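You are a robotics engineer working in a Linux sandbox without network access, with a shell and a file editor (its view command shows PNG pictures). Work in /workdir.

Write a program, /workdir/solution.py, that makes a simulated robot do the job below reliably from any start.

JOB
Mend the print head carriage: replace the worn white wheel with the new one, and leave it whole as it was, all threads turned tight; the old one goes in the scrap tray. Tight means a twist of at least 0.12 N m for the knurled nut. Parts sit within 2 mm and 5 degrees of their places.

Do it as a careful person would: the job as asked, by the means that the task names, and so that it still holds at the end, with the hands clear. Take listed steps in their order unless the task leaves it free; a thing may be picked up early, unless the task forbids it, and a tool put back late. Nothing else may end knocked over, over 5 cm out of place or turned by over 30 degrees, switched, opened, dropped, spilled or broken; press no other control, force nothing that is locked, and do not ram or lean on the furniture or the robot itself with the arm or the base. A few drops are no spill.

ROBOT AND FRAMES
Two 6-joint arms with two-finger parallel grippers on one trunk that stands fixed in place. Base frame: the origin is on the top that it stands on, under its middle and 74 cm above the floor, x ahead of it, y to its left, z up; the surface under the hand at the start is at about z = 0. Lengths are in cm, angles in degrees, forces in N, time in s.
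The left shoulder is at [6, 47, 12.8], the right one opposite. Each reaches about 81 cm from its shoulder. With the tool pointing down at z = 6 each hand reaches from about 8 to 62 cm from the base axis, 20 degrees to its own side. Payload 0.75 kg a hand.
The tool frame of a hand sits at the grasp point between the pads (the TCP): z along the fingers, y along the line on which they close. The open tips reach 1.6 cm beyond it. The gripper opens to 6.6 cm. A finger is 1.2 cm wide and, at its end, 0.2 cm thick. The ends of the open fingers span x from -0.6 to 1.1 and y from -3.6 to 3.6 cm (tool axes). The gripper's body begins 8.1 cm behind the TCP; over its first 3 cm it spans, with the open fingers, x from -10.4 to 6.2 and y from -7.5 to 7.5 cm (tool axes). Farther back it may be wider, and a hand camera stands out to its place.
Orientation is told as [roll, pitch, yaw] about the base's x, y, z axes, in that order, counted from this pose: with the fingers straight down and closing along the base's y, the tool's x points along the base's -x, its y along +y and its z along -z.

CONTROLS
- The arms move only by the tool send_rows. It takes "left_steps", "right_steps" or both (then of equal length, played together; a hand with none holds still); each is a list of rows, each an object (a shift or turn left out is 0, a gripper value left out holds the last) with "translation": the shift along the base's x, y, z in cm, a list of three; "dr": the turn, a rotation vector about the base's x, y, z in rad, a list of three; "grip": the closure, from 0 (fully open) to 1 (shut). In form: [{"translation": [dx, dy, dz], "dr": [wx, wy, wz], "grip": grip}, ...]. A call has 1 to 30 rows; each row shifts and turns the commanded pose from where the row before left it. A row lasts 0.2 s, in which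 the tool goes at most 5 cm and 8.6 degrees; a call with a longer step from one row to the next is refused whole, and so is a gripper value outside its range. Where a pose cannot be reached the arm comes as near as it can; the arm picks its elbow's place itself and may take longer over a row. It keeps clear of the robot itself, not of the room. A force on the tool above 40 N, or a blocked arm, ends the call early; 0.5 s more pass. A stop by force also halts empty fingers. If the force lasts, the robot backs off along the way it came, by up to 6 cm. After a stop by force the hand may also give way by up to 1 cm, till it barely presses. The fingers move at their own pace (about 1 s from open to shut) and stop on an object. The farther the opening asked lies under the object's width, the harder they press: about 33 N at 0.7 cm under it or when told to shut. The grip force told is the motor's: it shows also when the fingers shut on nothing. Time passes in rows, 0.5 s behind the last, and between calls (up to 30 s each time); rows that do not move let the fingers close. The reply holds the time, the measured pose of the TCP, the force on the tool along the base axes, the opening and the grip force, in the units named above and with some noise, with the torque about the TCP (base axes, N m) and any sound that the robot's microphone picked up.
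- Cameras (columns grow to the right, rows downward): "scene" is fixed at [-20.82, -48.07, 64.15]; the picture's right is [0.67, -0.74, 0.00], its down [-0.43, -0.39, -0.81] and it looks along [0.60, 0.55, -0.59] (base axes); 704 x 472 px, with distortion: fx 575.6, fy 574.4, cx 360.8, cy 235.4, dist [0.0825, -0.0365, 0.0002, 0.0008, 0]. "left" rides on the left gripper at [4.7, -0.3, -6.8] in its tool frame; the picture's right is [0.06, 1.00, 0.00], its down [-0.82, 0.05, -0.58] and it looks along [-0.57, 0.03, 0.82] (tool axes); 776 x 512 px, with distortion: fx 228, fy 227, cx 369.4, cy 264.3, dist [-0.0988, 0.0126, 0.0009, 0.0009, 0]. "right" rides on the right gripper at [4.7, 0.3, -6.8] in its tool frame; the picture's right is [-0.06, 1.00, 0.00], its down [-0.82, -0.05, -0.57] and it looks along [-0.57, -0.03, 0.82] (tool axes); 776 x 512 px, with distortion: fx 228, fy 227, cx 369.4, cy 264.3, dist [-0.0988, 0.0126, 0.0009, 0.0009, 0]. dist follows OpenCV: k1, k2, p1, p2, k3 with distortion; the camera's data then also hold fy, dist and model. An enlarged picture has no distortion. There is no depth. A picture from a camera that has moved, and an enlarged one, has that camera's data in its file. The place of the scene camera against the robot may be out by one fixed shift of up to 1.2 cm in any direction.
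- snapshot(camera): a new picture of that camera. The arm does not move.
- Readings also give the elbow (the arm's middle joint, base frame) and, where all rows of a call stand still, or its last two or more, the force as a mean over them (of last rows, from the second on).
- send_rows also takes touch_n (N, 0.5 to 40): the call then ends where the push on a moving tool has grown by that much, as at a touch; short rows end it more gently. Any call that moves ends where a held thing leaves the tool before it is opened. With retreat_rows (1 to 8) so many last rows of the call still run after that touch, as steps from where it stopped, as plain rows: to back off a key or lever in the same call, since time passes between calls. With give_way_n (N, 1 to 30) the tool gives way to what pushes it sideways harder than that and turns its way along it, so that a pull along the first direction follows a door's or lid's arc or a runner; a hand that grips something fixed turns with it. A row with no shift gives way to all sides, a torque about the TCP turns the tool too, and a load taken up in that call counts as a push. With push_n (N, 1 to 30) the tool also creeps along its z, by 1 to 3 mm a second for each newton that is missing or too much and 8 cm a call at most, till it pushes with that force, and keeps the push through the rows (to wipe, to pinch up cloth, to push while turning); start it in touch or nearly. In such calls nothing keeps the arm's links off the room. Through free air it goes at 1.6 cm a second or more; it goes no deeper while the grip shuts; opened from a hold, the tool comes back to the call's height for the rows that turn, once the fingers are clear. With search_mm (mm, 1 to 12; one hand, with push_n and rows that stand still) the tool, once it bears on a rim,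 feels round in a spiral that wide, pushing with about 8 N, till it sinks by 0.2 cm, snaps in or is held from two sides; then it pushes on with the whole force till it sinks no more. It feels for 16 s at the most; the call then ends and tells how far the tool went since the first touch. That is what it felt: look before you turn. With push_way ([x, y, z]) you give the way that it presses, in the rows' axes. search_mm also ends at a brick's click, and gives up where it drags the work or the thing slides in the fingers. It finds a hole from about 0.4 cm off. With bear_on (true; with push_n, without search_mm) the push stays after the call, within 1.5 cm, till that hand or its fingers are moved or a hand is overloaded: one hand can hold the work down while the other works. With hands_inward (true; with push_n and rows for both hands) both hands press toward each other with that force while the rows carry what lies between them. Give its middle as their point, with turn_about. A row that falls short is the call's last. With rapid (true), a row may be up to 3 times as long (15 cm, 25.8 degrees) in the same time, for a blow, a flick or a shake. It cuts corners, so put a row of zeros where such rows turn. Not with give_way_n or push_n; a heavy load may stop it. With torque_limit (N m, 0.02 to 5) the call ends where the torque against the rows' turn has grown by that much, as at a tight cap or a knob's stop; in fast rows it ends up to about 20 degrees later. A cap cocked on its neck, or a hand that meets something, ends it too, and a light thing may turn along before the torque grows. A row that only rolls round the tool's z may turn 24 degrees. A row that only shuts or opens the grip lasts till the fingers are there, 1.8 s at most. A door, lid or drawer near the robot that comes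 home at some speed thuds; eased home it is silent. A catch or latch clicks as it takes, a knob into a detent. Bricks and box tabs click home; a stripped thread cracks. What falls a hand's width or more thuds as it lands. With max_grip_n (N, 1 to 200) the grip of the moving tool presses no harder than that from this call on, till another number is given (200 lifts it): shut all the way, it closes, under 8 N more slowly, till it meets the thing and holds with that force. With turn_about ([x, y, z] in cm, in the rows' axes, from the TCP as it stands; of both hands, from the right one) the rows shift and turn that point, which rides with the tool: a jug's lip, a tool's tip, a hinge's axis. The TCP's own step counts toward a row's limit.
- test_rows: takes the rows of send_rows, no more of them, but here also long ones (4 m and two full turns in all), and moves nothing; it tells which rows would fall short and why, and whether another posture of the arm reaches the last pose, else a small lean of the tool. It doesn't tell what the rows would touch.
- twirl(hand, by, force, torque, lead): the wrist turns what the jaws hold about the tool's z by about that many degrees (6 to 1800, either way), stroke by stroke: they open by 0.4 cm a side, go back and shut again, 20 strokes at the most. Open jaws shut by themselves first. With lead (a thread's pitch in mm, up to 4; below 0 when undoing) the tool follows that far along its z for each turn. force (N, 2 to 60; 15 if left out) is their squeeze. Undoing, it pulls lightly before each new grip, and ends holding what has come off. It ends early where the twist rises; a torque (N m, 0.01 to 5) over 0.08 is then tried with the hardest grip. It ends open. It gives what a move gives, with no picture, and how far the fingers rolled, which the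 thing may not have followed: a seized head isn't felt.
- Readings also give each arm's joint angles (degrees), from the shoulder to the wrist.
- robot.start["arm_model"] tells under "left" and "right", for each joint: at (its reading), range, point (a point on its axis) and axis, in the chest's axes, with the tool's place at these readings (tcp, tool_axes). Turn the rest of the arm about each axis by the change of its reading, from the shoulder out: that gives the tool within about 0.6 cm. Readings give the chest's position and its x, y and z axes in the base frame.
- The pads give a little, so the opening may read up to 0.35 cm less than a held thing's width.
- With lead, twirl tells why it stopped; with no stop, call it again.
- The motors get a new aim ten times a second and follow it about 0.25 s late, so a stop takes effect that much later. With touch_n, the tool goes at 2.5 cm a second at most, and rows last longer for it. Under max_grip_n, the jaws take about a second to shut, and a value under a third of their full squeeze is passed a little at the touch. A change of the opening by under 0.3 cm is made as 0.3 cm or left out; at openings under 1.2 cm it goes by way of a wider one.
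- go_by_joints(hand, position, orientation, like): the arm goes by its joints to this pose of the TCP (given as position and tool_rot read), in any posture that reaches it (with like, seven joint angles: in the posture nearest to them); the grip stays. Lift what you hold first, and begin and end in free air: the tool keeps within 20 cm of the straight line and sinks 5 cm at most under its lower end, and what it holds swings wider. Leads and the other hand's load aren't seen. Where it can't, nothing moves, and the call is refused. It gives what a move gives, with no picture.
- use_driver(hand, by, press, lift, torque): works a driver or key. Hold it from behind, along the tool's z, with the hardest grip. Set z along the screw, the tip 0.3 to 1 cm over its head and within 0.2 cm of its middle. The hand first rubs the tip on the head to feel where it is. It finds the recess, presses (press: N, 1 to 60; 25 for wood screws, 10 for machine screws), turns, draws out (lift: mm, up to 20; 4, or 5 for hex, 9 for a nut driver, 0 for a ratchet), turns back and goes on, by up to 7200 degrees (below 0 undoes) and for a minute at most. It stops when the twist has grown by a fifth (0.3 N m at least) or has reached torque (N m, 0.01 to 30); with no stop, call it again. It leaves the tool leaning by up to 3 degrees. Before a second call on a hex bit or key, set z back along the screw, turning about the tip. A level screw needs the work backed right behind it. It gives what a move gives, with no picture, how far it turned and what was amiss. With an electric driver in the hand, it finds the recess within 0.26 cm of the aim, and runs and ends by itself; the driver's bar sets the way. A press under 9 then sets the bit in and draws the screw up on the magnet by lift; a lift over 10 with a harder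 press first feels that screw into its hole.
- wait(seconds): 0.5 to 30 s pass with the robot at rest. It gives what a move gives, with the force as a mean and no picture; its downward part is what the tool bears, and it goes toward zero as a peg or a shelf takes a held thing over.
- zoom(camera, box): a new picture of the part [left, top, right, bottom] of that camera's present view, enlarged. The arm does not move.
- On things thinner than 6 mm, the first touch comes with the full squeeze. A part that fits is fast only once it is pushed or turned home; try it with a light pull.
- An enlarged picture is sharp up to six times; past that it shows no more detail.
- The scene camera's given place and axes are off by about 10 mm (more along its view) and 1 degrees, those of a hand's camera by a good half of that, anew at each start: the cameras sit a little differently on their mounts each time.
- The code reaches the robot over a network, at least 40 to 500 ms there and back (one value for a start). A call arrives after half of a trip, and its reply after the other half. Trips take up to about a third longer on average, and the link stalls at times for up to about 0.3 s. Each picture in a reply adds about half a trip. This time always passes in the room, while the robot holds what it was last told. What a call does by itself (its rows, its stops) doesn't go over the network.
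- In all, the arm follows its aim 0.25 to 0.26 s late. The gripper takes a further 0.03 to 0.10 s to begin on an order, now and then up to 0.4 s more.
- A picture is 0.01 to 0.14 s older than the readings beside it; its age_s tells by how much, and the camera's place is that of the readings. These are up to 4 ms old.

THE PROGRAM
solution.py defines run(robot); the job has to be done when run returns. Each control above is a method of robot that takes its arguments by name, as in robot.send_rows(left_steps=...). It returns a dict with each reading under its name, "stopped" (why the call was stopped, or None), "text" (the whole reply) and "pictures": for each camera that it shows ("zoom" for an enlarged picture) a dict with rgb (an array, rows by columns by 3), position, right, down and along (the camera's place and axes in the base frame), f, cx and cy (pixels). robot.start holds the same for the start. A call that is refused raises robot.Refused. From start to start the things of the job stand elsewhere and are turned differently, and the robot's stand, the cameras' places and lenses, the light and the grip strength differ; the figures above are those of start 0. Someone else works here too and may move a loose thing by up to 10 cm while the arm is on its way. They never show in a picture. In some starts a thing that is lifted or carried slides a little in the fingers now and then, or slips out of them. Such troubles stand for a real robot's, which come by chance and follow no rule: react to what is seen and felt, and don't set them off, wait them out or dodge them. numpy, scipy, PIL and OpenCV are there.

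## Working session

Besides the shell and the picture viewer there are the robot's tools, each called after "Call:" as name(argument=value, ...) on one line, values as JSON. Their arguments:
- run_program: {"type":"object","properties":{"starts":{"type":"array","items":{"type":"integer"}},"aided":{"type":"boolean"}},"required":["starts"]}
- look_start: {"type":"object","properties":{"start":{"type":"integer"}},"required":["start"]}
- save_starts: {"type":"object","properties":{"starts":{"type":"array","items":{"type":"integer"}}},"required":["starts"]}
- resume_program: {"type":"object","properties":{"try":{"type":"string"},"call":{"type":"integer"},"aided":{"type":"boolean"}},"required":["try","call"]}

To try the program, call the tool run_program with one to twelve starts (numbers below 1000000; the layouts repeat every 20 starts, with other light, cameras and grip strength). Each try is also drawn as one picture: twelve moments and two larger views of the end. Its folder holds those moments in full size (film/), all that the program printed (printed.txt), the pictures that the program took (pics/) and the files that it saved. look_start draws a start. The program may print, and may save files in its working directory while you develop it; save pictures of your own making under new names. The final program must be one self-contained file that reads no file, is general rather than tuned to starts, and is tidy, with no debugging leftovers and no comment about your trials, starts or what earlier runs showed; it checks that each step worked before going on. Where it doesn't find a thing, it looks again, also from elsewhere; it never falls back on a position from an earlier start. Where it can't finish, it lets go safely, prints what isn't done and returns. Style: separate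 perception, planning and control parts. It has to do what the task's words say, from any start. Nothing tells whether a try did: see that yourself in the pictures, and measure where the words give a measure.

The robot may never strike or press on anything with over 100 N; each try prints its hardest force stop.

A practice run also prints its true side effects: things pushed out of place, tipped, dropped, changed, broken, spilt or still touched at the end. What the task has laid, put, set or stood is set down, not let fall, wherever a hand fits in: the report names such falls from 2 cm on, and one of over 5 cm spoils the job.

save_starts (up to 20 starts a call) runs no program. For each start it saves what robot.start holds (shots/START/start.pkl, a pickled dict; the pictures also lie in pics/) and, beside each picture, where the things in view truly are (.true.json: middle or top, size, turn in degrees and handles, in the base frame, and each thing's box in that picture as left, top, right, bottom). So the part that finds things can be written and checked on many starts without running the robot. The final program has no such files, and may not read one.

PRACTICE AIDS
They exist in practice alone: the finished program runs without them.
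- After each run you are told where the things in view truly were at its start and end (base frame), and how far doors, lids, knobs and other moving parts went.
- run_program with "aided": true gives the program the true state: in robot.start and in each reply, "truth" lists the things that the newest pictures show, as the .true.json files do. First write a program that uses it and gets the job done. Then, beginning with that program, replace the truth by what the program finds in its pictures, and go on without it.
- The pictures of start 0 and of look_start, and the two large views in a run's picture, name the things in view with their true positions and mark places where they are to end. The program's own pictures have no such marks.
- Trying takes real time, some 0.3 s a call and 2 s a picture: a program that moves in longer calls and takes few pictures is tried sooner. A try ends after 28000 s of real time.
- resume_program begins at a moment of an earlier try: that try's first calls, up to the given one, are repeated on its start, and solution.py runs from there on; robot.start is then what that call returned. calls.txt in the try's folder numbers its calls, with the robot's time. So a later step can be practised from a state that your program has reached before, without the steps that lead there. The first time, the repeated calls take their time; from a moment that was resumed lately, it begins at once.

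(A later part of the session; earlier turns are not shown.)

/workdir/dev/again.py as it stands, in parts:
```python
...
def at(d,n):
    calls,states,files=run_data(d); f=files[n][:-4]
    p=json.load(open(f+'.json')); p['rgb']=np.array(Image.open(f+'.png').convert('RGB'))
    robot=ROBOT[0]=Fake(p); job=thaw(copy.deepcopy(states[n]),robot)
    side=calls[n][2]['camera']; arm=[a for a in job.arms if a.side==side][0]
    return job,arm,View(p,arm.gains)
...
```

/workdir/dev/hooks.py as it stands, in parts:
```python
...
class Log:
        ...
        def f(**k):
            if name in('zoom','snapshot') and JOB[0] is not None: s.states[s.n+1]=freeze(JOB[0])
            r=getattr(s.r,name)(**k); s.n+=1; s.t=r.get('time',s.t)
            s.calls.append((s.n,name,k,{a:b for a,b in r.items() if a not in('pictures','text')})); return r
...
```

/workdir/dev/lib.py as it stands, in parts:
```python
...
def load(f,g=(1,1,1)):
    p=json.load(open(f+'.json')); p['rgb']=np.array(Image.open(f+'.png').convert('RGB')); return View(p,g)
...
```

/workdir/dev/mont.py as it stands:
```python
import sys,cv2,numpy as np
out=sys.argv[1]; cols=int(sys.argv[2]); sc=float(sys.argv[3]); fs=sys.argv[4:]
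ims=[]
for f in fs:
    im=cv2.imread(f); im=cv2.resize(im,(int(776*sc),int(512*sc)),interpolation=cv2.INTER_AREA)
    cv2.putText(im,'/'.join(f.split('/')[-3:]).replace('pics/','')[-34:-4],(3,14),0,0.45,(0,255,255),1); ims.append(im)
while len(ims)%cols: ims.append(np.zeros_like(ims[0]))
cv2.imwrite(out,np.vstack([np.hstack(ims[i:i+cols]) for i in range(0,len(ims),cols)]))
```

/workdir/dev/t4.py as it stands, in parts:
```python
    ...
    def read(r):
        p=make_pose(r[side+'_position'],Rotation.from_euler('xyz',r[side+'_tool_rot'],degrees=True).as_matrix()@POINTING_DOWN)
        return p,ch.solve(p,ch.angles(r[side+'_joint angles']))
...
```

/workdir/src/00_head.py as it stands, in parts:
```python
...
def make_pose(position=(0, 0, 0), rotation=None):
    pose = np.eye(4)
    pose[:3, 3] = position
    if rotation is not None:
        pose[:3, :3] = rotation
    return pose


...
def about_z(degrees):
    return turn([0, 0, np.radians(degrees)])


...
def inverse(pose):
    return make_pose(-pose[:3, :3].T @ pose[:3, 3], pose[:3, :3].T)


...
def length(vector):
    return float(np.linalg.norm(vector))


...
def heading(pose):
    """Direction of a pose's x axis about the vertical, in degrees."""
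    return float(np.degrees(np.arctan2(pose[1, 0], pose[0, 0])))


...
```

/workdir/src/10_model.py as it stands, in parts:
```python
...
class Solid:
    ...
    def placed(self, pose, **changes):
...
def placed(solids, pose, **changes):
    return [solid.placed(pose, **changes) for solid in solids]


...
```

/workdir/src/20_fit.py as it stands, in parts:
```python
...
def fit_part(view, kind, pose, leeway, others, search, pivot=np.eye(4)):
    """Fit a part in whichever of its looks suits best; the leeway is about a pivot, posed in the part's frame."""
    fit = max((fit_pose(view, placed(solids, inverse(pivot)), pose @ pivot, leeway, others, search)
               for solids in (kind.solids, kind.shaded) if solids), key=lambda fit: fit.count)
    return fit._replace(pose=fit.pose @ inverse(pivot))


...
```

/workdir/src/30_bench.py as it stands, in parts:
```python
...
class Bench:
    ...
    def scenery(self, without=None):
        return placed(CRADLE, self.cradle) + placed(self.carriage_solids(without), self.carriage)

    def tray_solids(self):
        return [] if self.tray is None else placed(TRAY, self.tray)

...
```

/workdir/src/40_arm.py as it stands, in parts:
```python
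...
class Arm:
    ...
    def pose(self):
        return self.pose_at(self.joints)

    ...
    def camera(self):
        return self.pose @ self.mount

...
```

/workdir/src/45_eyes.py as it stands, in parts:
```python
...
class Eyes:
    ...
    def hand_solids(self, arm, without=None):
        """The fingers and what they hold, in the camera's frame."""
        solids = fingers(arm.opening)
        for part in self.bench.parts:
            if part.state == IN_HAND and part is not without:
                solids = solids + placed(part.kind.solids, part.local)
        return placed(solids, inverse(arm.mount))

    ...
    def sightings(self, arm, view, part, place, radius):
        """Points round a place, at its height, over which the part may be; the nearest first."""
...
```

Call:
run_program(starts=[53,59,76,43,44,47], aided=true)

```text
start 53: the program ran to its end; ended at 826 s after 551 calls; force stops 0; side effects: none; picture: runs/024_start53/film.png
truly, at the start (base frame, cm): wheel middle [14.2, -10.4, 0.5], turned 144.0 degrees; wheel middle [32.0, -2.4, 6.0], turned -90.0 degrees; wheel middle [32.0, -7.6, 6.0], turned -90.0 degrees; wheel brace middle [29.0, -5.0, 7.4], turned -90.0 degrees; knurled nut middle [26.0, -5.0, 9.1], turned -90.0 degrees; knurled nut middle [32.0, -2.4, 9.1], turned -90.0 degrees; knurled nut middle [32.0, -7.6, 9.1], turned -90.0 degrees; worn white wheel middle [26.0, -5.0, 6.0], turned -90.0 degrees; scrap top [30.0, 12.0, 0.4], turned -90.0 degrees; spare print head middle [29.0, -5.0, 5.3], turned -90.0 degrees; scrap tray middle [30.0, 12.0, 1.1], turned -90.0 degrees; carriage leaflet middle [55.6, 4.1, 13.3], turned -77.0 degrees; double gear middle [26.0, -41.0, 1.2], turned -90.0 degrees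; motor pinion middle [34.0, -42.0, 0.7], turned -90.0 degrees; belt pulley middle [41.5, -42.5, 0.7], turned -90.0 degrees; output gear middle [35.0, -50.0, 2.0], turned -90.0 degrees
truly, at the end (base frame, cm): wheel middle [14.2, -10.4, 0.5], turned 144.0 degrees; wheel middle [32.0, -2.4, 6.0], turned -90.0 degrees; wheel middle [32.0, -7.6, 6.0], turned -90.0 degrees; wheel brace middle [29.0, -5.0, 7.4], turned -90.0 degrees; knurled nut middle [17.0, 3.6, 0.7], turned 91.0 degrees; knurled nut middle [25.1, -2.7, 5.4], turned 90.0 degrees; knurled nut middle [20.0, -16.6, 0.7], turned 17.0 degrees; worn white wheel middle [26.1, -5.0, 6.0], turned -90.0 degrees; scrap top [30.0, 12.0, 0.4], turned -90.0 degrees; double gear middle [26.0, -41.0, 1.2], turned -90.0 degrees; double gear middle [26.0, -50.0, 1.2], turned -90.0 degrees; motor pinion middle [34.0, -42.0, 0.7], turned -90.0 degrees; output gear middle [35.0, -50.0, 2.0], turned -90.0 degrees; scrap tray middle [30.0, 12.0, 1.1], turned -90.0 degrees; belt pulley middle [41.5, -42.5, 0.7], turned -90.0 degrees; gearbox frame middle [27.5, -67.0, 6.1], turned -90.0 degrees
Trouble (set aside nut 3): nut 3 slipped out of the fingers
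Trouble (find nut 3): nut 3 is nowhere to be seen
Trouble (find nut 3): nut 3 is nowhere to be seen
Trouble (find nut 3): nut 3 is nowhere to be seen
Trouble (find nut 3): nut 3 is nowhere to be seen
Trouble (find nut 3): nut 3 is nowhere to be seen
Trouble (find nut 3): nut 3 is nowhere to be seen
Not done: the worn wheel is still on the carriage; nut 1 is off and on the table; nut 2 is off and on the table; nut 3 is off and lost

start 59: the program ran to its end; ended at 1283 s after 774 calls; force stops 0; side effects: none; picture: runs/024_start59/film.png
truly, at the start (base frame, cm): wheel middle [35.3, -15.4, 0.5], turned -83.0 degrees; wheel middle [27.0, 2.6, 6.0], turned -90.0 degrees; wheel middle [27.0, -2.6, 6.0], turned -90.0 degrees; wheel brace middle [24.0, 0.0, 7.4], turned -90.0 degrees; knurled nut middle [21.0, 0.0, 9.1], turned -90.0 degrees; knurled nut middle [27.0, 2.6, 9.1], turned -90.0 degrees; knurled nut middle [27.0, -2.6, 9.1], turned -90.0 degrees; worn white wheel middle [21.0, 0.0, 6.0], turned -90.0 degrees; scrap top [33.1, 10.5, 0.4], turned -6.0 degrees; scrap tray middle [33.1, 10.5, 1.1], turned -6.0 degrees; spare print head middle [24.0, 0.0, 5.3], turned -90.0 degrees; carriage leaflet middle [52.5, -10.9, 13.3], turned -95.0 degrees; motor pinion middle [29.0, -37.0, 0.7], turned -90.0 degrees; belt pulley middle [36.5, -37.5, 0.7], turned -90.0 degrees; double gear middle [21.0, -36.0, 1.2], turned -90.0 degrees; output gear middle [30.0, -45.0, 2.0], turned -90.0 degrees
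truly, at the end (base frame, cm): wheel middle [21.0, 0.0, 6.0], turned 4.0 degrees; wheel middle [27.0, 2.5, 6.0], turned -90.0 degrees; wheel middle [26.9, -2.6, 6.0], turned -90.0 degrees; wheel brace middle [24.0, 0.0, 7.4], turned -91.0 degrees; knurled nut middle [21.0, 0.0, 9.1], turned -93.0 degrees; knurled nut middle [27.0, 2.6, 9.1], turned 85.0 degrees; knurled nut middle [28.4, -10.6, 1.1], turned -159.0 degrees; worn white wheel middle [33.2, 10.4, 0.9], turned 15.0 degrees; scrap top [33.1, 10.5, 0.4], turned -6.0 degrees; double gear middle [21.0, -36.0, 1.2], turned -90.0 degrees; double gear middle [21.0, -45.0, 1.2], turned -90.0 degrees; motor pinion middle [29.0, -37.0, 0.7], turned -90.0 degrees; motor shaft middle [22.5, -56.4, 6.9], turned to -0.0 degrees (shut 0.0, open 360.0); output gear middle [30.0, -45.0, 2.0], turned -90.0 degrees; belt pulley middle [36.5, -37.5, 0.7], turned -90.0 degrees; ball bearing middle [38.0, -45.5, 0.5], turned -90.0 degrees
truly, parts that move: motor shaft turns from 0 (shut) to 360 (open) degrees: -0 at the start, -0 to -0 on the way, -0 at the end
Trouble (set aside nut 2): nut 2 slipped out of the fingers
Trouble (pick up nut 2): nut 2 has moved
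Trouble (pick up nut 2): nut 2 has moved
Trouble (pick up nut 2): nut 2 has moved
Trouble (pick up nut 2): nut 2 has moved
Trouble (pick up nut 2): nut 2 has moved
Trouble (pick up nut 2): nut 2 has moved
Not done: nut 2 is not on the carriage but on the table

start 76: the program ran to its end; ended at 1178 s after 881 calls; force stops 0; side effects: none; picture: runs/024_start76/film.png
truly, at the start (base frame, cm): wheel middle [28.4, -11.6, 0.5], turned 102.0 degrees; wheel middle [32.0, 2.6, 6.0], turned -90.0 degrees; wheel middle [32.0, -2.6, 6.0], turned -90.0 degrees; wheel brace middle [29.0, 0.0, 7.4], turned -90.0 degrees; knurled nut middle [26.0, 0.0, 9.1], turned -90.0 degrees; knurled nut middle [32.0, 2.6, 9.1], turned -90.0 degrees; knurled nut middle [32.0, -2.6, 9.1], turned -90.0 degrees; worn white wheel middle [26.0, 0.0, 6.0], turned -90.0 degrees; scrap top [33.3, 12.0, 0.4], turned 81.0 degrees; spare print head middle [29.0, 0.0, 5.3], turned -90.0 degrees; scrap tray middle [33.3, 12.0, 1.1], turned 81.0 degrees; carriage leaflet middle [55.4, 1.0, 13.3], turned -97.0 degrees; double gear middle [26.0, -36.0, 1.2], turned -90.0 degrees; motor pinion middle [34.0, -37.0, 0.7], turned -90.0 degrees; belt pulley middle [41.5, -37.5, 0.7], turned -90.0 degrees; output gear middle [35.0, -45.0, 2.0], turned -90.0 degrees
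truly, at the end (base frame, cm): wheel middle [26.0, 0.0, 6.0], turned -3.0 degrees; wheel middle [32.0, 2.5, 6.0], turned -90.0 degrees; wheel middle [32.0, -2.6, 6.0], turned -91.0 degrees; wheel brace middle [29.0, 0.0, 7.4], turned -91.0 degrees; knurled nut middle [26.0, 0.0, 9.1], turned -33.0 degrees; knurled nut middle [32.0, 2.6, 9.1], turned 74.0 degrees; knurled nut middle [32.0, -2.6, 9.1], turned 163.0 degrees; worn white wheel middle [33.4, 11.9, 0.9], turned 0.0 degrees; scrap top [33.3, 12.0, 0.4], turned 81.0 degrees; double gear middle [26.0, -36.0, 1.2], turned -90.0 degrees; double gear middle [26.0, -45.0, 1.2], turned -90.0 degrees; motor shaft middle [27.5, -56.4, 6.9], turned to -0.0 degrees (shut 0.0, open 360.0); motor pinion middle [34.0, -37.0, 0.7], turned -90.0 degrees; output gear middle [35.0, -45.0, 2.0], turned -90.0 degrees; belt pulley middle [41.5, -37.5, 0.7], turned -90.0 degrees; gearbox frame middle [27.5, -62.0, 6.1], turned -90.0 degrees
truly, parts that move: motor shaft turns from 0 (shut) to 360 (open) degrees: -0 at the start, -0 to -0 on the way, -0 at the end
Trouble (put on nut 1): nut 1 slipped out of the fingers
The wheel is replaced and the nuts are tight.

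start 43: the program ran to its end; ended at 1222 s after 862 calls; force stops 0; side effects: none; picture: runs/024_start43/film.png
truly, at the start (base frame, cm): wheel middle [45.9, 5.0, 0.5], turned -32.0 degrees; wheel middle [32.0, 2.6, 6.0], turned -90.0 degrees; wheel middle [32.0, -2.6, 6.0], turned -90.0 degrees; wheel brace middle [29.0, 0.0, 7.4], turned -90.0 degrees; knurled nut middle [26.0, 0.0, 9.1], turned -90.0 degrees; knurled nut middle [32.0, 2.6, 9.1], turned -90.0 degrees; knurled nut middle [32.0, -2.6, 9.1], turned -90.0 degrees; worn white wheel middle [26.0, 0.0, 6.0], turned -90.0 degrees; scrap top [36.7, 11.3, 0.4], turned 177.0 degrees; scrap tray middle [36.7, 11.3, 1.1], turned 177.0 degrees; spare print head middle [29.0, 0.0, 5.3], turned -90.0 degrees; carriage leaflet middle [60.8, -13.3, 13.3], turned -85.0 degrees; motor pinion middle [34.0, -37.0, 0.7], turned -90.0 degrees; double gear middle [26.0, -36.0, 1.2], turned -90.0 degrees; belt pulley middle [41.5, -37.5, 0.7], turned -90.0 degrees; output gear middle [35.0, -45.0, 2.0], turned -90.0 degrees
truly, at the end (base frame, cm): wheel middle [26.0, 0.0, 6.0], turned -20.0 degrees; wheel middle [32.0, 2.6, 6.0], turned -91.0 degrees; wheel middle [31.9, -2.6, 6.0], turned -90.0 degrees; wheel brace middle [29.0, 0.0, 7.4], turned -91.0 degrees; knurled nut middle [26.0, 0.0, 9.1], turned -39.0 degrees; knurled nut middle [32.0, 2.6, 9.1], turned 81.0 degrees; knurled nut middle [32.0, -2.6, 9.1], turned -109.0 degrees; worn white wheel middle [36.9, 12.4, 0.9], turned 31.0 degrees; scrap top [36.8, 12.4, 0.4], turned 171.0 degrees; double gear middle [26.0, -36.0, 1.2], turned -90.0 degrees; double gear middle [26.0, -45.0, 1.2], turned -90.0 degrees; motor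 shaft middle [27.5, -56.4, 6.9], turned to -0.0 degrees (shut 0.0, open 360.0); motor pinion middle [34.0, -37.0, 0.7], turned -90.0 degrees; output gear middle [35.0, -45.0, 2.0], turned -90.0 degrees; belt pulley middle [41.5, -37.5, 0.7], turned -90.0 degrees; gearbox frame middle [27.5, -62.0, 6.1], turned -90.0 degrees
truly, parts that move: motor shaft turns from 0 (shut) to 360 (open) degrees: -0 at the start, -0 to -0 on the way, -0 at the end
Trouble (scrap the worn wheel): the worn wheel slipped out of the fingers
The wheel is replaced and the nuts are tight.

start 44: the program ran to its end; ended at 1273 s after 823 calls; force stops 0; side effects: none; picture: runs/024_start44/film.png
truly, at the start (base frame, cm): wheel middle [15.4, 23.3, 0.5], turned 14.0 degrees; wheel middle [27.0, 12.6, 6.0], turned -90.0 degrees; wheel middle [27.0, 7.4, 6.0], turned -90.0 degrees; wheel brace middle [24.0, 10.0, 7.4], turned -90.0 degrees; knurled nut middle [21.0, 10.0, 9.1], turned -90.0 degrees; knurled nut middle [27.0, 12.6, 9.1], turned -90.0 degrees; knurled nut middle [27.0, 7.4, 9.1], turned -90.0 degrees; worn white wheel middle [21.0, 10.0, 6.0], turned -90.0 degrees; scrap top [25.0, 27.0, 0.4], turned -90.0 degrees; gearbox bridge middle [36.0, -52.0, 0.5], turned -90.0 degrees; gearbox leaflet middle [56.9, -52.0, 13.3], turned -90.0 degrees; ball bearing middle [38.0, -35.5, 0.5], turned -90.0 degrees; gearbox frame middle [22.5, -52.0, 6.1], turned -90.0 degrees; output gear middle [30.0, -35.0, 2.0], turned -90.0 degrees; belt pulley middle [36.5, -27.5, 0.7], turned -90.0 degrees; double gear middle [21.0, -35.0, 1.2], turned -90.0 degrees
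truly, at the end (base frame, cm): wheel middle [21.0, 10.0, 6.0], turned 107.0 degrees; wheel middle [27.0, 12.6, 6.0], turned -90.0 degrees; wheel middle [27.0, 7.4, 6.0], turned -91.0 degrees; wheel brace middle [24.0, 10.0, 7.4], turned -91.0 degrees; knurled nut middle [21.0, 10.0, 9.1], turned -75.0 degrees; knurled nut middle [27.0, 12.6, 9.1], turned 57.0 degrees; knurled nut middle [27.0, 7.4, 9.1], turned 75.0 degrees; worn white wheel middle [25.1, 26.7, 0.9], turned -75.0 degrees; scrap top [25.0, 27.0, 0.4], turned -90.0 degrees; motor shaft middle [22.5, -46.4, 6.9], turned to -0.0 degrees (shut 0.0, open 360.0); double gear middle [21.0, -35.0, 1.2], turned -90.0 degrees; double gear middle [21.0, -26.0, 1.2], turned -90.0 degrees; scrap tray middle [25.0, 27.0, 1.1], turned -90.0 degrees; gearbox frame middle [22.5, -52.0, 6.1], turned -90.0 degrees; output gear middle [30.0, -35.0, 2.0], turned -90.0 degrees; motor pinion middle [29.0, -27.0, 0.7], turned -90.0 degrees
truly, parts that move: motor shaft turns from 0 (shut) to 360 (open) degrees: -0 at the start, -0 to -0 on the way, -0 at the end
Trouble (put on the new wheel): the new wheel slipped out of the fingers
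The wheel is replaced and the nuts are tight.

start 47: the program ran to its end; ended at 958 s after 590 calls; force stops 0; side effects: none; picture: runs/024_start47/film.png
truly, at the start (base frame, cm): wheel middle [41.2, 7.4, 0.5], turned 79.0 degrees; wheel middle [32.0, 2.6, 6.0], turned -90.0 degrees; wheel middle [32.0, -2.6, 6.0], turned -90.0 degrees; wheel brace middle [29.0, 0.0, 7.4], turned -90.0 degrees; knurled nut middle [26.0, 0.0, 9.1], turned -90.0 degrees; knurled nut middle [32.0, 2.6, 9.1], turned -90.0 degrees; knurled nut middle [32.0, -2.6, 9.1], turned -90.0 degrees; worn white wheel middle [26.0, 0.0, 6.0], turned -90.0 degrees; scrap top [30.0, 17.0, 0.4], turned -90.0 degrees; spare print head middle [29.0, 0.0, 5.3], turned -90.0 degrees; scrap tray middle [30.0, 17.0, 1.1], turned -90.0 degrees; carriage leaflet middle [58.8, 10.6, 13.3], turned -98.0 degrees; motor pinion middle [34.0, -37.0, 0.7], turned -90.0 degrees; double gear middle [26.0, -36.0, 1.2], turned -90.0 degrees; belt pulley middle [41.5, -37.5, 0.7], turned -90.0 degrees; output gear middle [35.0, -45.0, 2.0], turned -90.0 degrees
truly, at the end (base frame, cm): wheel middle [46.8, 4.7, 1.2], turned 66.0 degrees; wheel middle [32.0, 2.6, 6.0], turned -90.0 degrees; wheel middle [32.0, -2.6, 6.0], turned -90.0 degrees; wheel brace middle [17.1, 18.2, 0.9], turned -90.0 degrees; knurled nut middle [17.2, 8.6, 0.7], turned 45.0 degrees; knurled nut middle [15.6, -5.8, 0.7], turned -74.0 degrees; knurled nut middle [20.5, -11.8, 0.7], turned 76.0 degrees; worn white wheel middle [30.5, 16.6, 0.9], turned -58.0 degrees; scrap top [30.0, 17.0, 0.4], turned -90.0 degrees; double gear middle [26.0, -36.0, 1.2], turned -90.0 degrees; double gear middle [26.0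, -45.0, 1.2], turned -90.0 degrees; motor pinion middle [34.0, -37.0, 0.7], turned -90.0 degrees; motor shaft middle [27.5, -56.4, 6.9], turned to -0.0 degrees (shut 0.0, open 360.0); output gear middle [35.0, -45.0, 2.0], turned -90.0 degrees; scrap tray middle [30.0, 17.0, 1.1], turned -90.0 degrees; belt pulley middle [41.5, -37.5, 0.7], turned -90.0 degrees
truly, parts that move: motor shaft turns from 0 (shut) to 360 (open) degrees: -0 at the start, -0 to -0 on the way, -0 at the end
Trouble (put on the new wheel): the new wheel slipped out of the fingers
Trouble (find the new wheel): the new wheel is nowhere to be seen
Trouble (find the new wheel): the new wheel is nowhere to be seen
Trouble (find the new wheel): the new wheel is nowhere to be seen
Trouble (find the new wheel): the new wheel is nowhere to be seen
Trouble (find the new wheel): the new wheel is nowhere to be seen
Not done: the new wheel is not on the carriage but lost; the brace is not on the carriage but on the table; nut 1 is not on the carriage but on the table; nut 2 is not on the carriage but on the table; nut 3 is not on the carriage but on the table
```

```bash
cd /workdir && grep -n -A400 "pick up nut 2" runs/024_start59/notes.txt | grep -E "examine|pick|TROUBLE|last look|truth" | head -40 | cut -c1-220; echo; grep -A200 "DROP" runs/024_start47/notes.txt | head -70 | cut -c1-200
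```

```text
295:591 965s === pick up nut 2
296-591 965s    truth d nut[19.2, 13.9, 0.7] t0 d nut[28.4, -10.6, 1.1] t90 wheel[33.2, 10.4, 0.9] t0
298-595 969s examine nut 2 0.87 111 [ 27.32 -10.69   0.37] up 0.00
299-597 976s examine nut 2 0.60 76 [ 27.57 -10.42   0.2 ] up 1.00
300-597 976s pick nut 2 right [ 27.61 -10.48   2.24] 120.00 12.00 room 1.51 spare 18.06
301-600 981s examine nut 2 0.85 108 [ 27.46 -10.69   0.26] up 0.00
302:600 981s TROUBLE pick up nut 2 nut 2 has moved
303:601 985s === pick up nut 2
304-601 985s    truth d nut[19.2, 13.9, 0.7] t0 d nut[28.4, -10.6, 1.1] t90 wheel[33.2, 10.4, 0.9] t0
306-605 988s examine nut 2 0.66 83 [ 27.33 -10.73   0.57] up 0.00
307-607 993s examine nut 2 0.60 76 [ 27.52 -10.44   0.37] up 1.00
308-607 993s pick nut 2 right [ 27.55 -10.5    2.4 ] 120.00 12.00 room 1.67 spare 18.07
309-609 996s examine nut 2 0.79 100 [ 27.44 -10.64   0.28] up 0.00
310:609 996s TROUBLE pick up nut 2 nut 2 has moved
311:610 1000s === pick up nut 2
312-610 1000s    truth d nut[19.2, 13.9, 0.7] t0 d nut[28.4, -10.6, 1.1] t90 wheel[33.2, 10.4, 0.9] t0
314-614 1003s examine nut 2 0.65 83 [ 27.34 -10.73   0.59] up 0.00
315-616 1008s examine nut 2 0.60 76 [ 27.52 -10.41   0.27] up 1.00
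316-616 1008s pick nut 2 right [ 27.56 -10.47   2.31] 120.00 12.00 room 1.57 spare 18.07
317-619 1013s examine nut 2 0.81 103 [ 27.51 -10.66   0.27] up 0.00
318:619 1013s TROUBLE pick up nut 2 nut 2 has moved
319:620 1017s === pick up nut 2
320-620 1017s    truth d nut[19.2, 13.9, 0.7] t0 d nut[28.4, -10.6, 1.1] t90 wheel[33.2, 10.4, 0.9] t0
322-624 1020s examine nut 2 0.65 83 [ 27.3  -10.74   0.55] up 0.00
323-626 1026s examine nut 2 0.59 75 [ 27.54 -10.45   0.22] up 1.00
324-626 1026s pick nut 2 right [ 27.57 -10.51   2.26] 120.00 12.00 room 1.54 spare 18.10
325-629 1030s examine nut 2 0.77 98 [ 27.5  -10.67   0.26] up 0.00
326:629 1030s TROUBLE pick up nut 2 nut 2 has moved
327:630 1035s === pick up nut 2
328-630 1035s    truth d nut[19.2, 13.9, 0.7] t0 d nut[28.4, -10.6, 1.1] t90 wheel[33.2, 10.4, 0.9] t0
330-634 1038s examine nut 2 0.65 83 [ 27.34 -10.73   0.58] up 0.00
331-636 1044s examine nut 2 0.57 73 [ 27.51 -10.41   0.21] up 1.00
332-636 1044s pick nut 2 right [ 27.55 -10.47   2.24] 120.00 12.00 room 1.51 spare 18.09
333-639 1049s examine nut 2 0.82 104 [ 27.51 -10.65   0.25] up 0.00
334:639 1049s TROUBLE pick up nut 2 nut 2 has moved
335:640 1053s === pick up nut 2
336-640 1053s    truth d nut[19.2, 13.9, 0.7] t0 d nut[28.4, -10.6, 1.1] t90 wheel[33.2, 10.4, 0.9] t0
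338-644 1056s examine nut 2 0.66 83 [ 27.32 -10.71   0.55] up 0.00
339-646 1061s examine nut 2 0.61 77 [ 27.56 -10.45   0.26] up 1.00
340-646 1061s pick nut 2 right [ 27.59 -10.51   2.3 ] 120.00 12.00 room 1.58 spare 18.08

398 589s DROP the new wheel 10 21 0.00 thud
400 590s inspect 1.00 0.98 inn [ 0.2  0.3 -0.5  0.   0.1  0. ] car [-0.4 -0.   1.2  0.   0.  -0.5] up 0.12
400 590s TROUBLE put on the new wheel the new wheel slipped out of the fingers
402 593s === find the new wheel
402 593s    truth wheel[46.8, 4.7, 1.2] t90 brace[17.1, 18.2, 0.9] t0 d nut[17.2, 8.6, 0.7] t0 d nut[15.6, -5.8, 0.7] t0 d nut[20.5, -11.8, 0.7] t0 wheel[30.5, 16.6, 0.9] t0
404 594s inspect 1.00 0.86 inn [-0.8 -0.7 -0.3  0.1 -0.1 -0.1] car [-0.2  0.2  0.3  0.  -0.  -0.3] up 0.12
404 594s seated the new wheel 0.00 0 [-0.  0. -0.] 0.00
407 604s inspect 0.87 0.84 inn [ 1.5 -0.2  0.7  0.2  0.4 -0.1] car [-0.7 -0.1  0.2  0.   0.  -0.3] up 0.12
407 604s seated the new wheel 0.03 3 [ 0.   -0.   -0.13] 0.02
410 608s scan [25.74 -0.38] tray [30.2  16.89]
412 610s scan [34.74 -0.38] tray None
414 613s scan [25.74  8.62] tray [30.32 16.6 ]
416 616s scan [16.74 -0.38] tray None
418 619s scan [25.74 -9.38] tray None
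423 632s scan [ 34. -10.] tray None
426 639s scan [34. 10.] tray [30.19 16.75]
428 643s scan [ 16. -10.] tray None
430 646s scan [16. 10.] tray None
433 652s scan [ 34. -30.] tray None
435 656s scan [ 16. -30.] tray None
438 661s scan [34. 30.] tray None
440 664s scan [16. 30.] tray None
440 664s TROUBLE find the new wheel the new wheel is nowhere to be seen
441 665s === find the new wheel
441 665s    truth wheel[46.8, 4.7, 1.2] t90 brace[17.1, 18.2, 0.9] t0 d nut[17.2, 8.6, 0.7] t0 d nut[15.6, -5.8, 0.7] t0 d nut[20.5, -11.8, 0.7] t0 wheel[30.5, 16.6, 0.9] t0
443 669s inspect 1.00 0.93 inn [-0.5 -0.4 -0.  -0.  -0.2 -0. ] car [-0.9  0.   1.2 -0.1  0.2 -0.5] up 0.13
443 669s seated the new wheel 0.00 0 [-0.    0.   -0.01] 0.01
446 678s inspect 0.97 0.88 inn [ 1.   0.1  0.4  0.3  0.5 -0. ] car [-0.2 -0.2  0.3  0.  -0.  -0.3] up 0.12
446 678s seated the new wheel 0.02 2 [ 0.   -0.   -0.09] 0.01
448 681s scan [25.74 -0.38] tray [30.17 16.92]
450 683s scan [34.74 -0.38] tray None
452 686s scan [25.74  8.62] tray [30.31 16.64]
454 689s scan [16.74 -0.38] tray None
456 692s scan [25.74 -9.38] tray None
460 704s scan [ 34. -10.] tray None
463 711s scan [34. 10.] tray [30.17 16.77]
465 715s scan [ 16. -10.] tray None
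467 718s scan [16. 10.] tray None
470 724s scan [ 34. -30.] tray None
472 727s scan [ 16. -30.] tray None
475 732s scan [34. 30.] tray None
477 735s scan [16. 30.] tray None
477 735s TROUBLE find the new wheel the new wheel is nowhere to be seen
478 737s === find the new wheel
478 737s    truth wheel[46.8, 4.7, 1.2] t90 brace[17.1, 18.2, 0.9] t0 d nut[17.2, 8.6, 0.7] t0 d nut[15.6, -5.8, 0.7] t0 d nut[20.5, -11.8, 0.7] t0 wheel[30.5, 16.6, 0.9] t0
480 740s inspect 0.99 0.95 inn [-0.4 -0.3 -0.2 -0.  -0.1 -0. ] car [-0.9  0.   1.3 -0.1  0.3 -0.5] up 0.14
480 740s seated the new wheel 0.00 0 [-0.  0. -0.] 0.00
483 750s inspect 0.90 0.74 inn [ 1.1 -0.2  0.6  0.3  0.4 -0. ] car [-0.7 -0.1  0.2  0.   0.  -0.3] up 0.11
483 750s seated the new wheel 0.02 2 [ 0.    0.   -0.04] 0.02
485 752s scan [25.74 -0.38] tray [30.2  16.88]
487 754s scan [34.74 -0.38] tray None
489 757s scan [25.74  8.62] tray [30.37 16.63]
491 760s scan [16.74 -0.38] tray None
493 763s scan [25.74 -9.38] tray None
497 775s scan [ 34. -10.] tray None
500 782s scan [34. 10.] tray [30.17 16.73]
502 786s scan [ 16. -10.] tray None
504 789s scan [16. 10.] tray None
507 795s scan [ 34. -30.] tray None
509 798s scan [ 16. -30.] tray None
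512 803s scan [34. 30.] tray None
514 806s scan [16. 30.] tray None
514 806s TROUBLE find the new wheel the new wheel is nowhere to be seen
515 808s === find the new wheel
515 808s    truth wheel[46.8, 4.7, 1.2] t90 brace[17.1, 18.2, 0.9] t0 d nut[17.2, 8.6, 0.7] t0 d nut[15.6, -5.8, 0.7] t0 d nut[20.5, -11.8, 0.7] t0 wheel[30.5, 16.6, 0.9] t0
517 811s inspect 0.99 0.93 inn [-0.6 -0.1 -0.3 -0.  -0.1  0. ] car [-0.8 -0.   1.3 -0.1  0.2 -0.6] up 0.14
517 811s seated the new wheel 0.00 0 [0. 0. 0.] 0.00
520 820s inspect 0.89 0.91 inn [ 1.1 -0.2  0.6  0.2  0.4 -0. ] car [-0.5 -0.1  1.2  0.1  0.1 -0.3] up 0.12
520 820s seated the new wheel 0.02 2 [ 0.    0.   -0.08] 0.02
522 823s scan [25.74 -0.38] tray [30.2 16.9]
```

```bash
cd /workdir && python3 dev/mont.py view/m1.png 2 0.75 runs/024_start47/v0412_scan.jpg runs/024_start47/v0426_scan.jpg runs/024_start59/v0597_examine.jpg $(ls runs/024_start53/v*seated.jpg | tail -1); grep -A14 "DROP" runs/024_start53/notes.txt | cut -c1-200
```

```text
261 391s DROP nut 3 4 9 0.00 
262 391s scan [16. -2.] tray None
262 391s TROUBLE set aside nut 3 nut 3 slipped out of the fingers
264 394s === find nut 3
264 394s    truth wheel[14.2, -10.4, 0.5] t0 d nut[17.0, 3.6, 0.7] t0 d nut[25.1, -2.7, 5.4] t0 d nut[20.0, -16.6, 0.7] t0
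267 403s inspect 0.86 0.79 inn [-0.1 -0.7 -0.4  0.5  0.2 -0. ] car [ 0.1  0.2  0.2 -0.1  0.1  0.3] up 0.11
267 403s seated nut 3 0.00 0 [0.   0.   0.47] 0.00
269 408s inspect 1.00 0.90 inn [-0.7 -1.5  0.6  0.4 -0.3 -0.1] car [ 0.7  0.1  0.2 -0.2 -0.   0.1] up 0.08
269 408s seated nut 3 0.00 0 [0.   0.   0.47] 0.00
272 413s scan [15.47 -3.03] tray None
273 413s examine failed nut 3 []
275 416s scan [27.39  9.11] tray [30.55 13.12]
276 416s examine failed nut 3 []
278 419s scan [24.47 -3.03] tray None
280 421s scan [15.47  5.97] tray Nonels: cannot access 'runs/024_start53/v*seated.jpg': No such file or directory
```

View /workdir/view/m1.png

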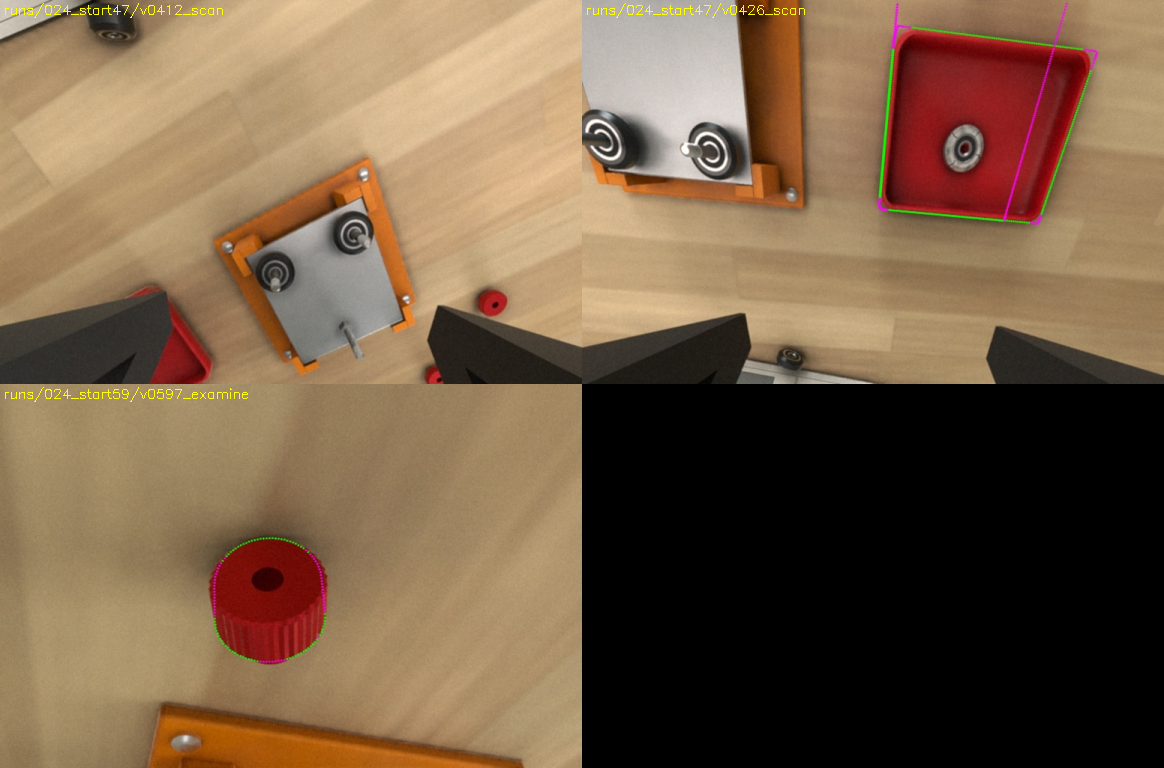

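```bash
cd /workdir && cat > dev/t41.py <<'EOF'
exec(open('/workdir/dev/t32.py').read().split("if __name__")[0])
def some(d,name,pos,lo,hi,most):
    ns=[]
    for l in open(d+'/notes.txt'):
        w=l.split()
        if ' examine '+name in l and lo<=int(w[0])<hi and length(np.array(l.split('[')[1].split(']')[0].split(),float)[:2]-pos)<1 and int(w[0]) not in ns: ns.append(int(w[0]))
    return [(d,n,name,np.array(pos)) for n in ns[:most]]
if __name__=='__main__':
    QUIET[0]=True
    L=some('runs/023_start76','nut 1',(21.6,-11.65),550,9999,5)+some('runs/023_start59','nut 2',(26.75,-6.8),280,9999,6)+some('runs/023_start53','nut 3',(21.15,-2.4),712,9999,3)+some('runs/022_start74','nut 1',(15.8,-11.7),100,9999,7)+some('runs/024_start59','nut 2',(27.4,-10.6),0,9999,8)
    L+=[('runs/022_start56',n,'nut 3',np.array((17.4,-3.5))) for n in(1116,1118,1123)]
    R=Pool(2).map(one,L,2); pickle.dump(R,open('/tmp/fallen.pkl','wb'))
    for r in R: A=np.array(r[3]); print(r[:2],A[:,0].round(2),A[:,3].round(0),A[:,2].round(1),round(r[5]))
    R=pickle.load(open('/tmp/st.pkl','rb')); A=np.array([r[3] for r in R if 'nut' in r[2]])
    for i in range(4): print(i,np.percentile(A[:,i,3],[0,1,3,10,50,90,97,99,100]).round(0))
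EOF
OMP_NUM_THREADS=1 python3 dev/t41.py; grep -E "DROP|TROUBLE|up -?0|up -1|truth" runs/024_start76/notes.txt | head | cut -c1-200
```

```text
('023_start76', 555) [0.29 0.28 0.78 0.27] [39. 27. 13. 35.] [ 0.3 -0.1  0.4  0.1] 8
('023_start76', 559) [0.29 0.38 0.59 0.25] [24. 33.  9. 23.] [ 0.1 -0.1  0.   0. ] 8
('023_start76', 564) [0.3  0.33 0.8  0.23] [24. 24.  4. 10.] [0.2 0.1 0.1 0.1] 5
('023_start76', 568) [0.27 0.37 0.56 0.27] [28. 29. 12. 19.] [ 0.2 -0.1 -0.1 -0. ] 8
('023_start76', 573) [0.29 0.33 0.8  0.21] [25. 27.  5. 14.] [ 0.2 -0.  -0.   0. ] 5
('023_start59', 283) [0.25 0.4  0.51 0.26] [16. 22. 11. 13.] [-0.1 -0.   0.1  0.1] 12
('023_start59', 286) [0.28 0.35 0.8  0.25] [18. 37.  5.  8.] [0.  0.1 0.6 0.3] 9
('023_start59', 669) [0.3  0.35 0.74 0.28] [ 7. 29.  6.  9.] [-0.   0.   0.6 -0.1] 9
('023_start59', 676) [0.26 0.3  0.61 0.24] [10.  9.  6. 10.] [ 0.2  0.1 -0.   0. ] 5
('023_start59', 687) [0.27 0.39 0.71 0.22] [8. 7. 7. 7.] [-0.  -0.2 -0.1 -0. ] 23
('023_start59', 691) [0.26 0.34 0.84 0.27] [ 7. 24.  5.  6.] [-0.  -0.   0.6 -0.2] 8
('023_start53', 714) [0.59 0.85 0.36 0.54] [ 5. 65. 63.  4.] [0.3 0.  0.3 0.7] 7
('023_start53', 717) [0.4  0.87 0.68 0.3 ] [11. 88. 78. 10.] [ 0.1  0.4 -0.2  0.1] 22
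('023_start53', 722) [0.49 0.94 0.43 0.46] [ 2. 82.  1.  2.] [0.1 0.1 0.  0.2] 4
('022_start74', 114) [0.32 0.33 0.61 0.28] [14. 12. 26. 12.] [-0.1 -0.1  0.1  0.3] 27
('022_start74', 119) [0.32 0.33 0.64 0.28] [43.  7. 34. 30.] [-0.   0.   0.   0.2] 10
('022_start74', 122) [0.29 0.37 0.82 0.26] [26. 14.  6. 32.] [-0.  -0.   0.4  0.2] 10
('022_start74', 125) [0.32 0.35 0.97 0.39] [25.  7.  6. 29.] [-0.1  0.1  0.2 -0. ] 24
('022_start74', 128) [0.29 0.36 0.83 0.25] [35. 14.  5. 32.] [-0.   0.   0.3  0.2] 9
('022_start74', 131) [0.46 0.71 0.93 0.43] [ 9. 23. 29.  6.] [-0.   0.3  0.2  0. ] 26
('022_start74', 134) [0.32 0.38 0.76 0.28] [35. 13.  9. 31.] [0.  0.  0.  0.2] 9
('024_start59', 189) [0.3  0.31 0.76 0.38] [29. 27.  5. 11.] [-0.1  0.1  0.1 -0. ] 26
('024_start59', 595) [0.28 0.35 0.87 0.25] [11.  5.  5.  8.] [-0.   0.   0.4  0.1] 8
('024_start59', 597) [0.6  0.71 0.72 0.4 ] [ 9.  3. 61. 10.] [0.2 0.1 0.3 0.2] 40
('024_start59', 600) [0.45 0.52 0.85 0.44] [11.  5. 76.  8.] [ 0.1 -0.1  0.3  0. ] 32
('024_start59', 605) [0.29 0.32 0.66 0.32] [13. 12. 65.  8.] [-0.1 -0.1  0.6 -0.1] 8
('024_start59', 607) [0.6  0.69 0.49 0.38] [10.  2.  2.  4.] [0.4 0.3 0.2 0.4] 40
('024_start59', 609) [0.35 0.52 0.79 0.44] [17.  5. 83.  8.] [-0.  -0.1  0.3  0.1] 32
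('024_start59', 614) [0.25 0.34 0.65 0.36] [13.  9. 63.  6.] [ 0.3 -0.1  0.6 -0.1] 9
('022_start56', 1116) [0.72 0.64 0.4  0.69] [105.  34.  35. 139.] [-0.2 -0.2 -0.1 -0.1] 16
('022_start56', 1118) [1.   1.   0.79 1.  ] [3. 9. 6. 3.] [-0.1 -0.   0.   0. ] 27
('022_start56', 1123) [1.   0.83 0.71 1.  ] [33. 13.  8. 83.] [-0.3 -0.1 -0.   0.1] 29
0 [  6.  13.  17.  22.  42.  90. 111. 116. 162.]
1 [ 1.  1.  1.  2.  3.  9. 18. 24. 37.]
2 [  1.   1.   1.   1.   2.  10.  27.  38. 118.]
3 [  1.   1.   1.   2.   3.  44.  63.  73. 111.]
32 31s inspect 0.99 0.95 inn [ 3.  -1.  -3.3  0.2 -0.2  0.1] car [-0.2  0.1  0.3  0.1  0.   0.1] up 0.08
66 84s inspect 0.92 0.91 inn [ 0.2 -0.4 -0.3 -0.  -0.1 -0. ] car [-0.1  0.5  0.3  0.  -0.   0. ] up 0.05
84 119s inspect 0.89 0.93 inn [-0.1  0.2 -0.2 -0.1 -0.   0. ] car [-0.3 -0.1  0.3 -0.  -0.1 -0.2] up 0.05
90 124s inspect 0.90 0.90 inn [-0.1  0.1  0.1 -0.  -0.   0. ] car [-0.3 -0.2  0.2 -0.  -0.1 -0. ] up 0.05
92 125s inspect 0.90 0.90 inn [ 0.1 -0.3 -0.   0.1 -0.  -0. ] car [-0.3 -0.1  0.3  0.  -0.1  0.1] up 0.05
94 126s inspect 0.90 0.91 inn [ 0.  -0.2 -0.1  0.1  0.   0. ] car [-0.3 -0.1  0.3  0.  -0.1  0.1] up 0.05
96 127s inspect 0.87 0.91 inn [-0.1  0.1  0.   0.   0.  -0. ] car [-0.3 -0.2  0.3  0.  -0.   0.1] up 0.06
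98 129s inspect 0.88 0.92 inn [ 0.  -0.1  0.2 -0.  -0.   0. ] car [-0.3 -0.1  0.2  0.  -0.   0. ] up 0.05
100 130s inspect 0.98 0.91 inn [ 0.2  0.5  0.5 -0.1  0.1 -0.1] car [-0.4 -0.3  0.2  0.  -0.   0. ] up 0.06
114 154s inspect 0.99 0.89 inn [-0.4  0.9 -0.2 -0.  -0.1 -0. ] car [-0.3 -0.2  0.3  0.1  0.1 -0. ] up 0.07
```

```bash
cd /workdir && cat > dev/t42.py <<'EOF'
exec(open('/workdir/dev/again.py').read())
QUIET[0]=True
for d,n,name,pos in [('runs/024_start59',n,'nut 2',(27.4,-10.6)) for n in(607,616,605)]+[('runs/023_start59',283,'nut 2',(26.75,-6.8)),('runs/023_start76',568,'nut 1',(21.6,-11.65))]:
    job,arm,view=at(d,n); part=[p for p in job.bench.parts if p.name==name][0]; kind=part.kind; tc=inverse(arm.camera); place=np.r_[pos,0]
    others=job.eyes.hand_solids(arm)+placed(job.bench.scenery()+job.bench.tray_solids(),tc)
    sp=job.eyes.sightings(arm,view,part,place,3.5); s=kind.stances[2]; ground=tc@make_pose(sp[0])
    for zl in(0.02,0.2):
        rough=[fit_part(view,kind,ground@make_pose(rotation=about_z(yaw))@s,(0.6,0.6,zl,0.1,0.1,10),others,kind.search,inverse(s)) for yaw in range(0,360,20)]
        fine=[fit_part(view,kind,f.pose,(0.3,0.3,0.4,0.5,0.5,3),others,0.1,inverse(s)) for f in rough]
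        o=np.argsort([-f.share for f in rough])[:8]
        print(n,zl,[(round(rough[i].share,2),round(fine[i].share,2),round(heading(arm.camera@fine[i].pose@inverse(s)))) for i in o],round(max(f.share for f in fine),2))
EOF
python3 dev/t42.py
```

```text
607 0.02 [(0.43, 0.49, 118), (0.43, 0.43, -60), (0.42, 0.49, 101), (0.41, 0.44, 91), (0.41, 0.71, -67), (0.4, 0.45, -81), (0.39, 0.74, -74), (0.39, 0.44, 128)] 0.74
607 0.2 [(0.71, 0.75, -73), (0.69, 0.78, -72), (0.68, 0.76, -71), (0.58, 0.76, -67), (0.53, 0.55, 103), (0.51, 0.63, 112), (0.44, 0.45, 90), (0.4, 0.43, 134)] 0.78
616 0.02 [(0.47, 0.39, -157), (0.46, 0.49, 120), (0.46, 0.44, 92), (0.44, 0.72, -74), (0.43, 0.45, 129), (0.43, 0.57, -77), (0.43, 0.71, -67), (0.39, 0.52, 101)] 0.72
616 0.2 [(0.72, 0.8, -73), (0.68, 0.78, -72), (0.68, 0.77, -70), (0.55, 0.63, 107), (0.52, 0.71, -66), (0.51, 0.61, 112), (0.4, 0.4, 88), (0.4, 0.43, 137)] 0.8
605 0.02 [(0.48, 0.66, -71), (0.46, 0.65, -71), (0.4, 0.4, -164), (0.37, 0.36, 16), (0.29, 0.31, -81), (0.25, 0.25, 9), (0.2, 0.2, 125), (0.18, 0.16, 129)] 0.66
605 0.2 [(0.47, 0.66, -71), (0.46, 0.66, -71), (0.4, 0.4, -164), (0.26, 0.25, 8), (0.26, 0.25, 9), (0.24, 0.27, -82), (0.2, 0.19, 125), (0.19, 0.18, 83)] 0.66
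283 0.02 [(0.5, 0.51, -91), (0.49, 0.5, -91), (0.45, 0.5, -92), (0.35, 0.35, 1), (0.35, 0.34, 173), (0.31, 0.29, -9), (0.29, 0.34, 3), (0.27, 0.29, 89)] 0.51
283 0.2 [(0.51, 0.5, -91), (0.48, 0.5, -91), (0.46, 0.49, -92), (0.35, 0.35, 1), (0.35, 0.34, 173), (0.31, 0.33, 3), (0.3, 0.29, -9), (0.29, 0.27, -176)] 0.5
568 0.02 [(0.56, 0.56, -16), (0.55, 0.56, -15), (0.55, 0.56, -15), (0.35, 0.36, 78), (0.26, 0.29, -97), (0.25, 0.24, 164), (0.23, 0.23, 66), (0.21, 0.21, -175)] 0.56
568 0.2 [(0.55, 0.56, -15), (0.55, 0.56, -16), (0.55, 0.56, -15), (0.35, 0.36, 78), (0.26, 0.29, -97), (0.25, 0.23, 164), (0.25, 0.25, -175), (0.24, 0.23, 66)] 0.56
```

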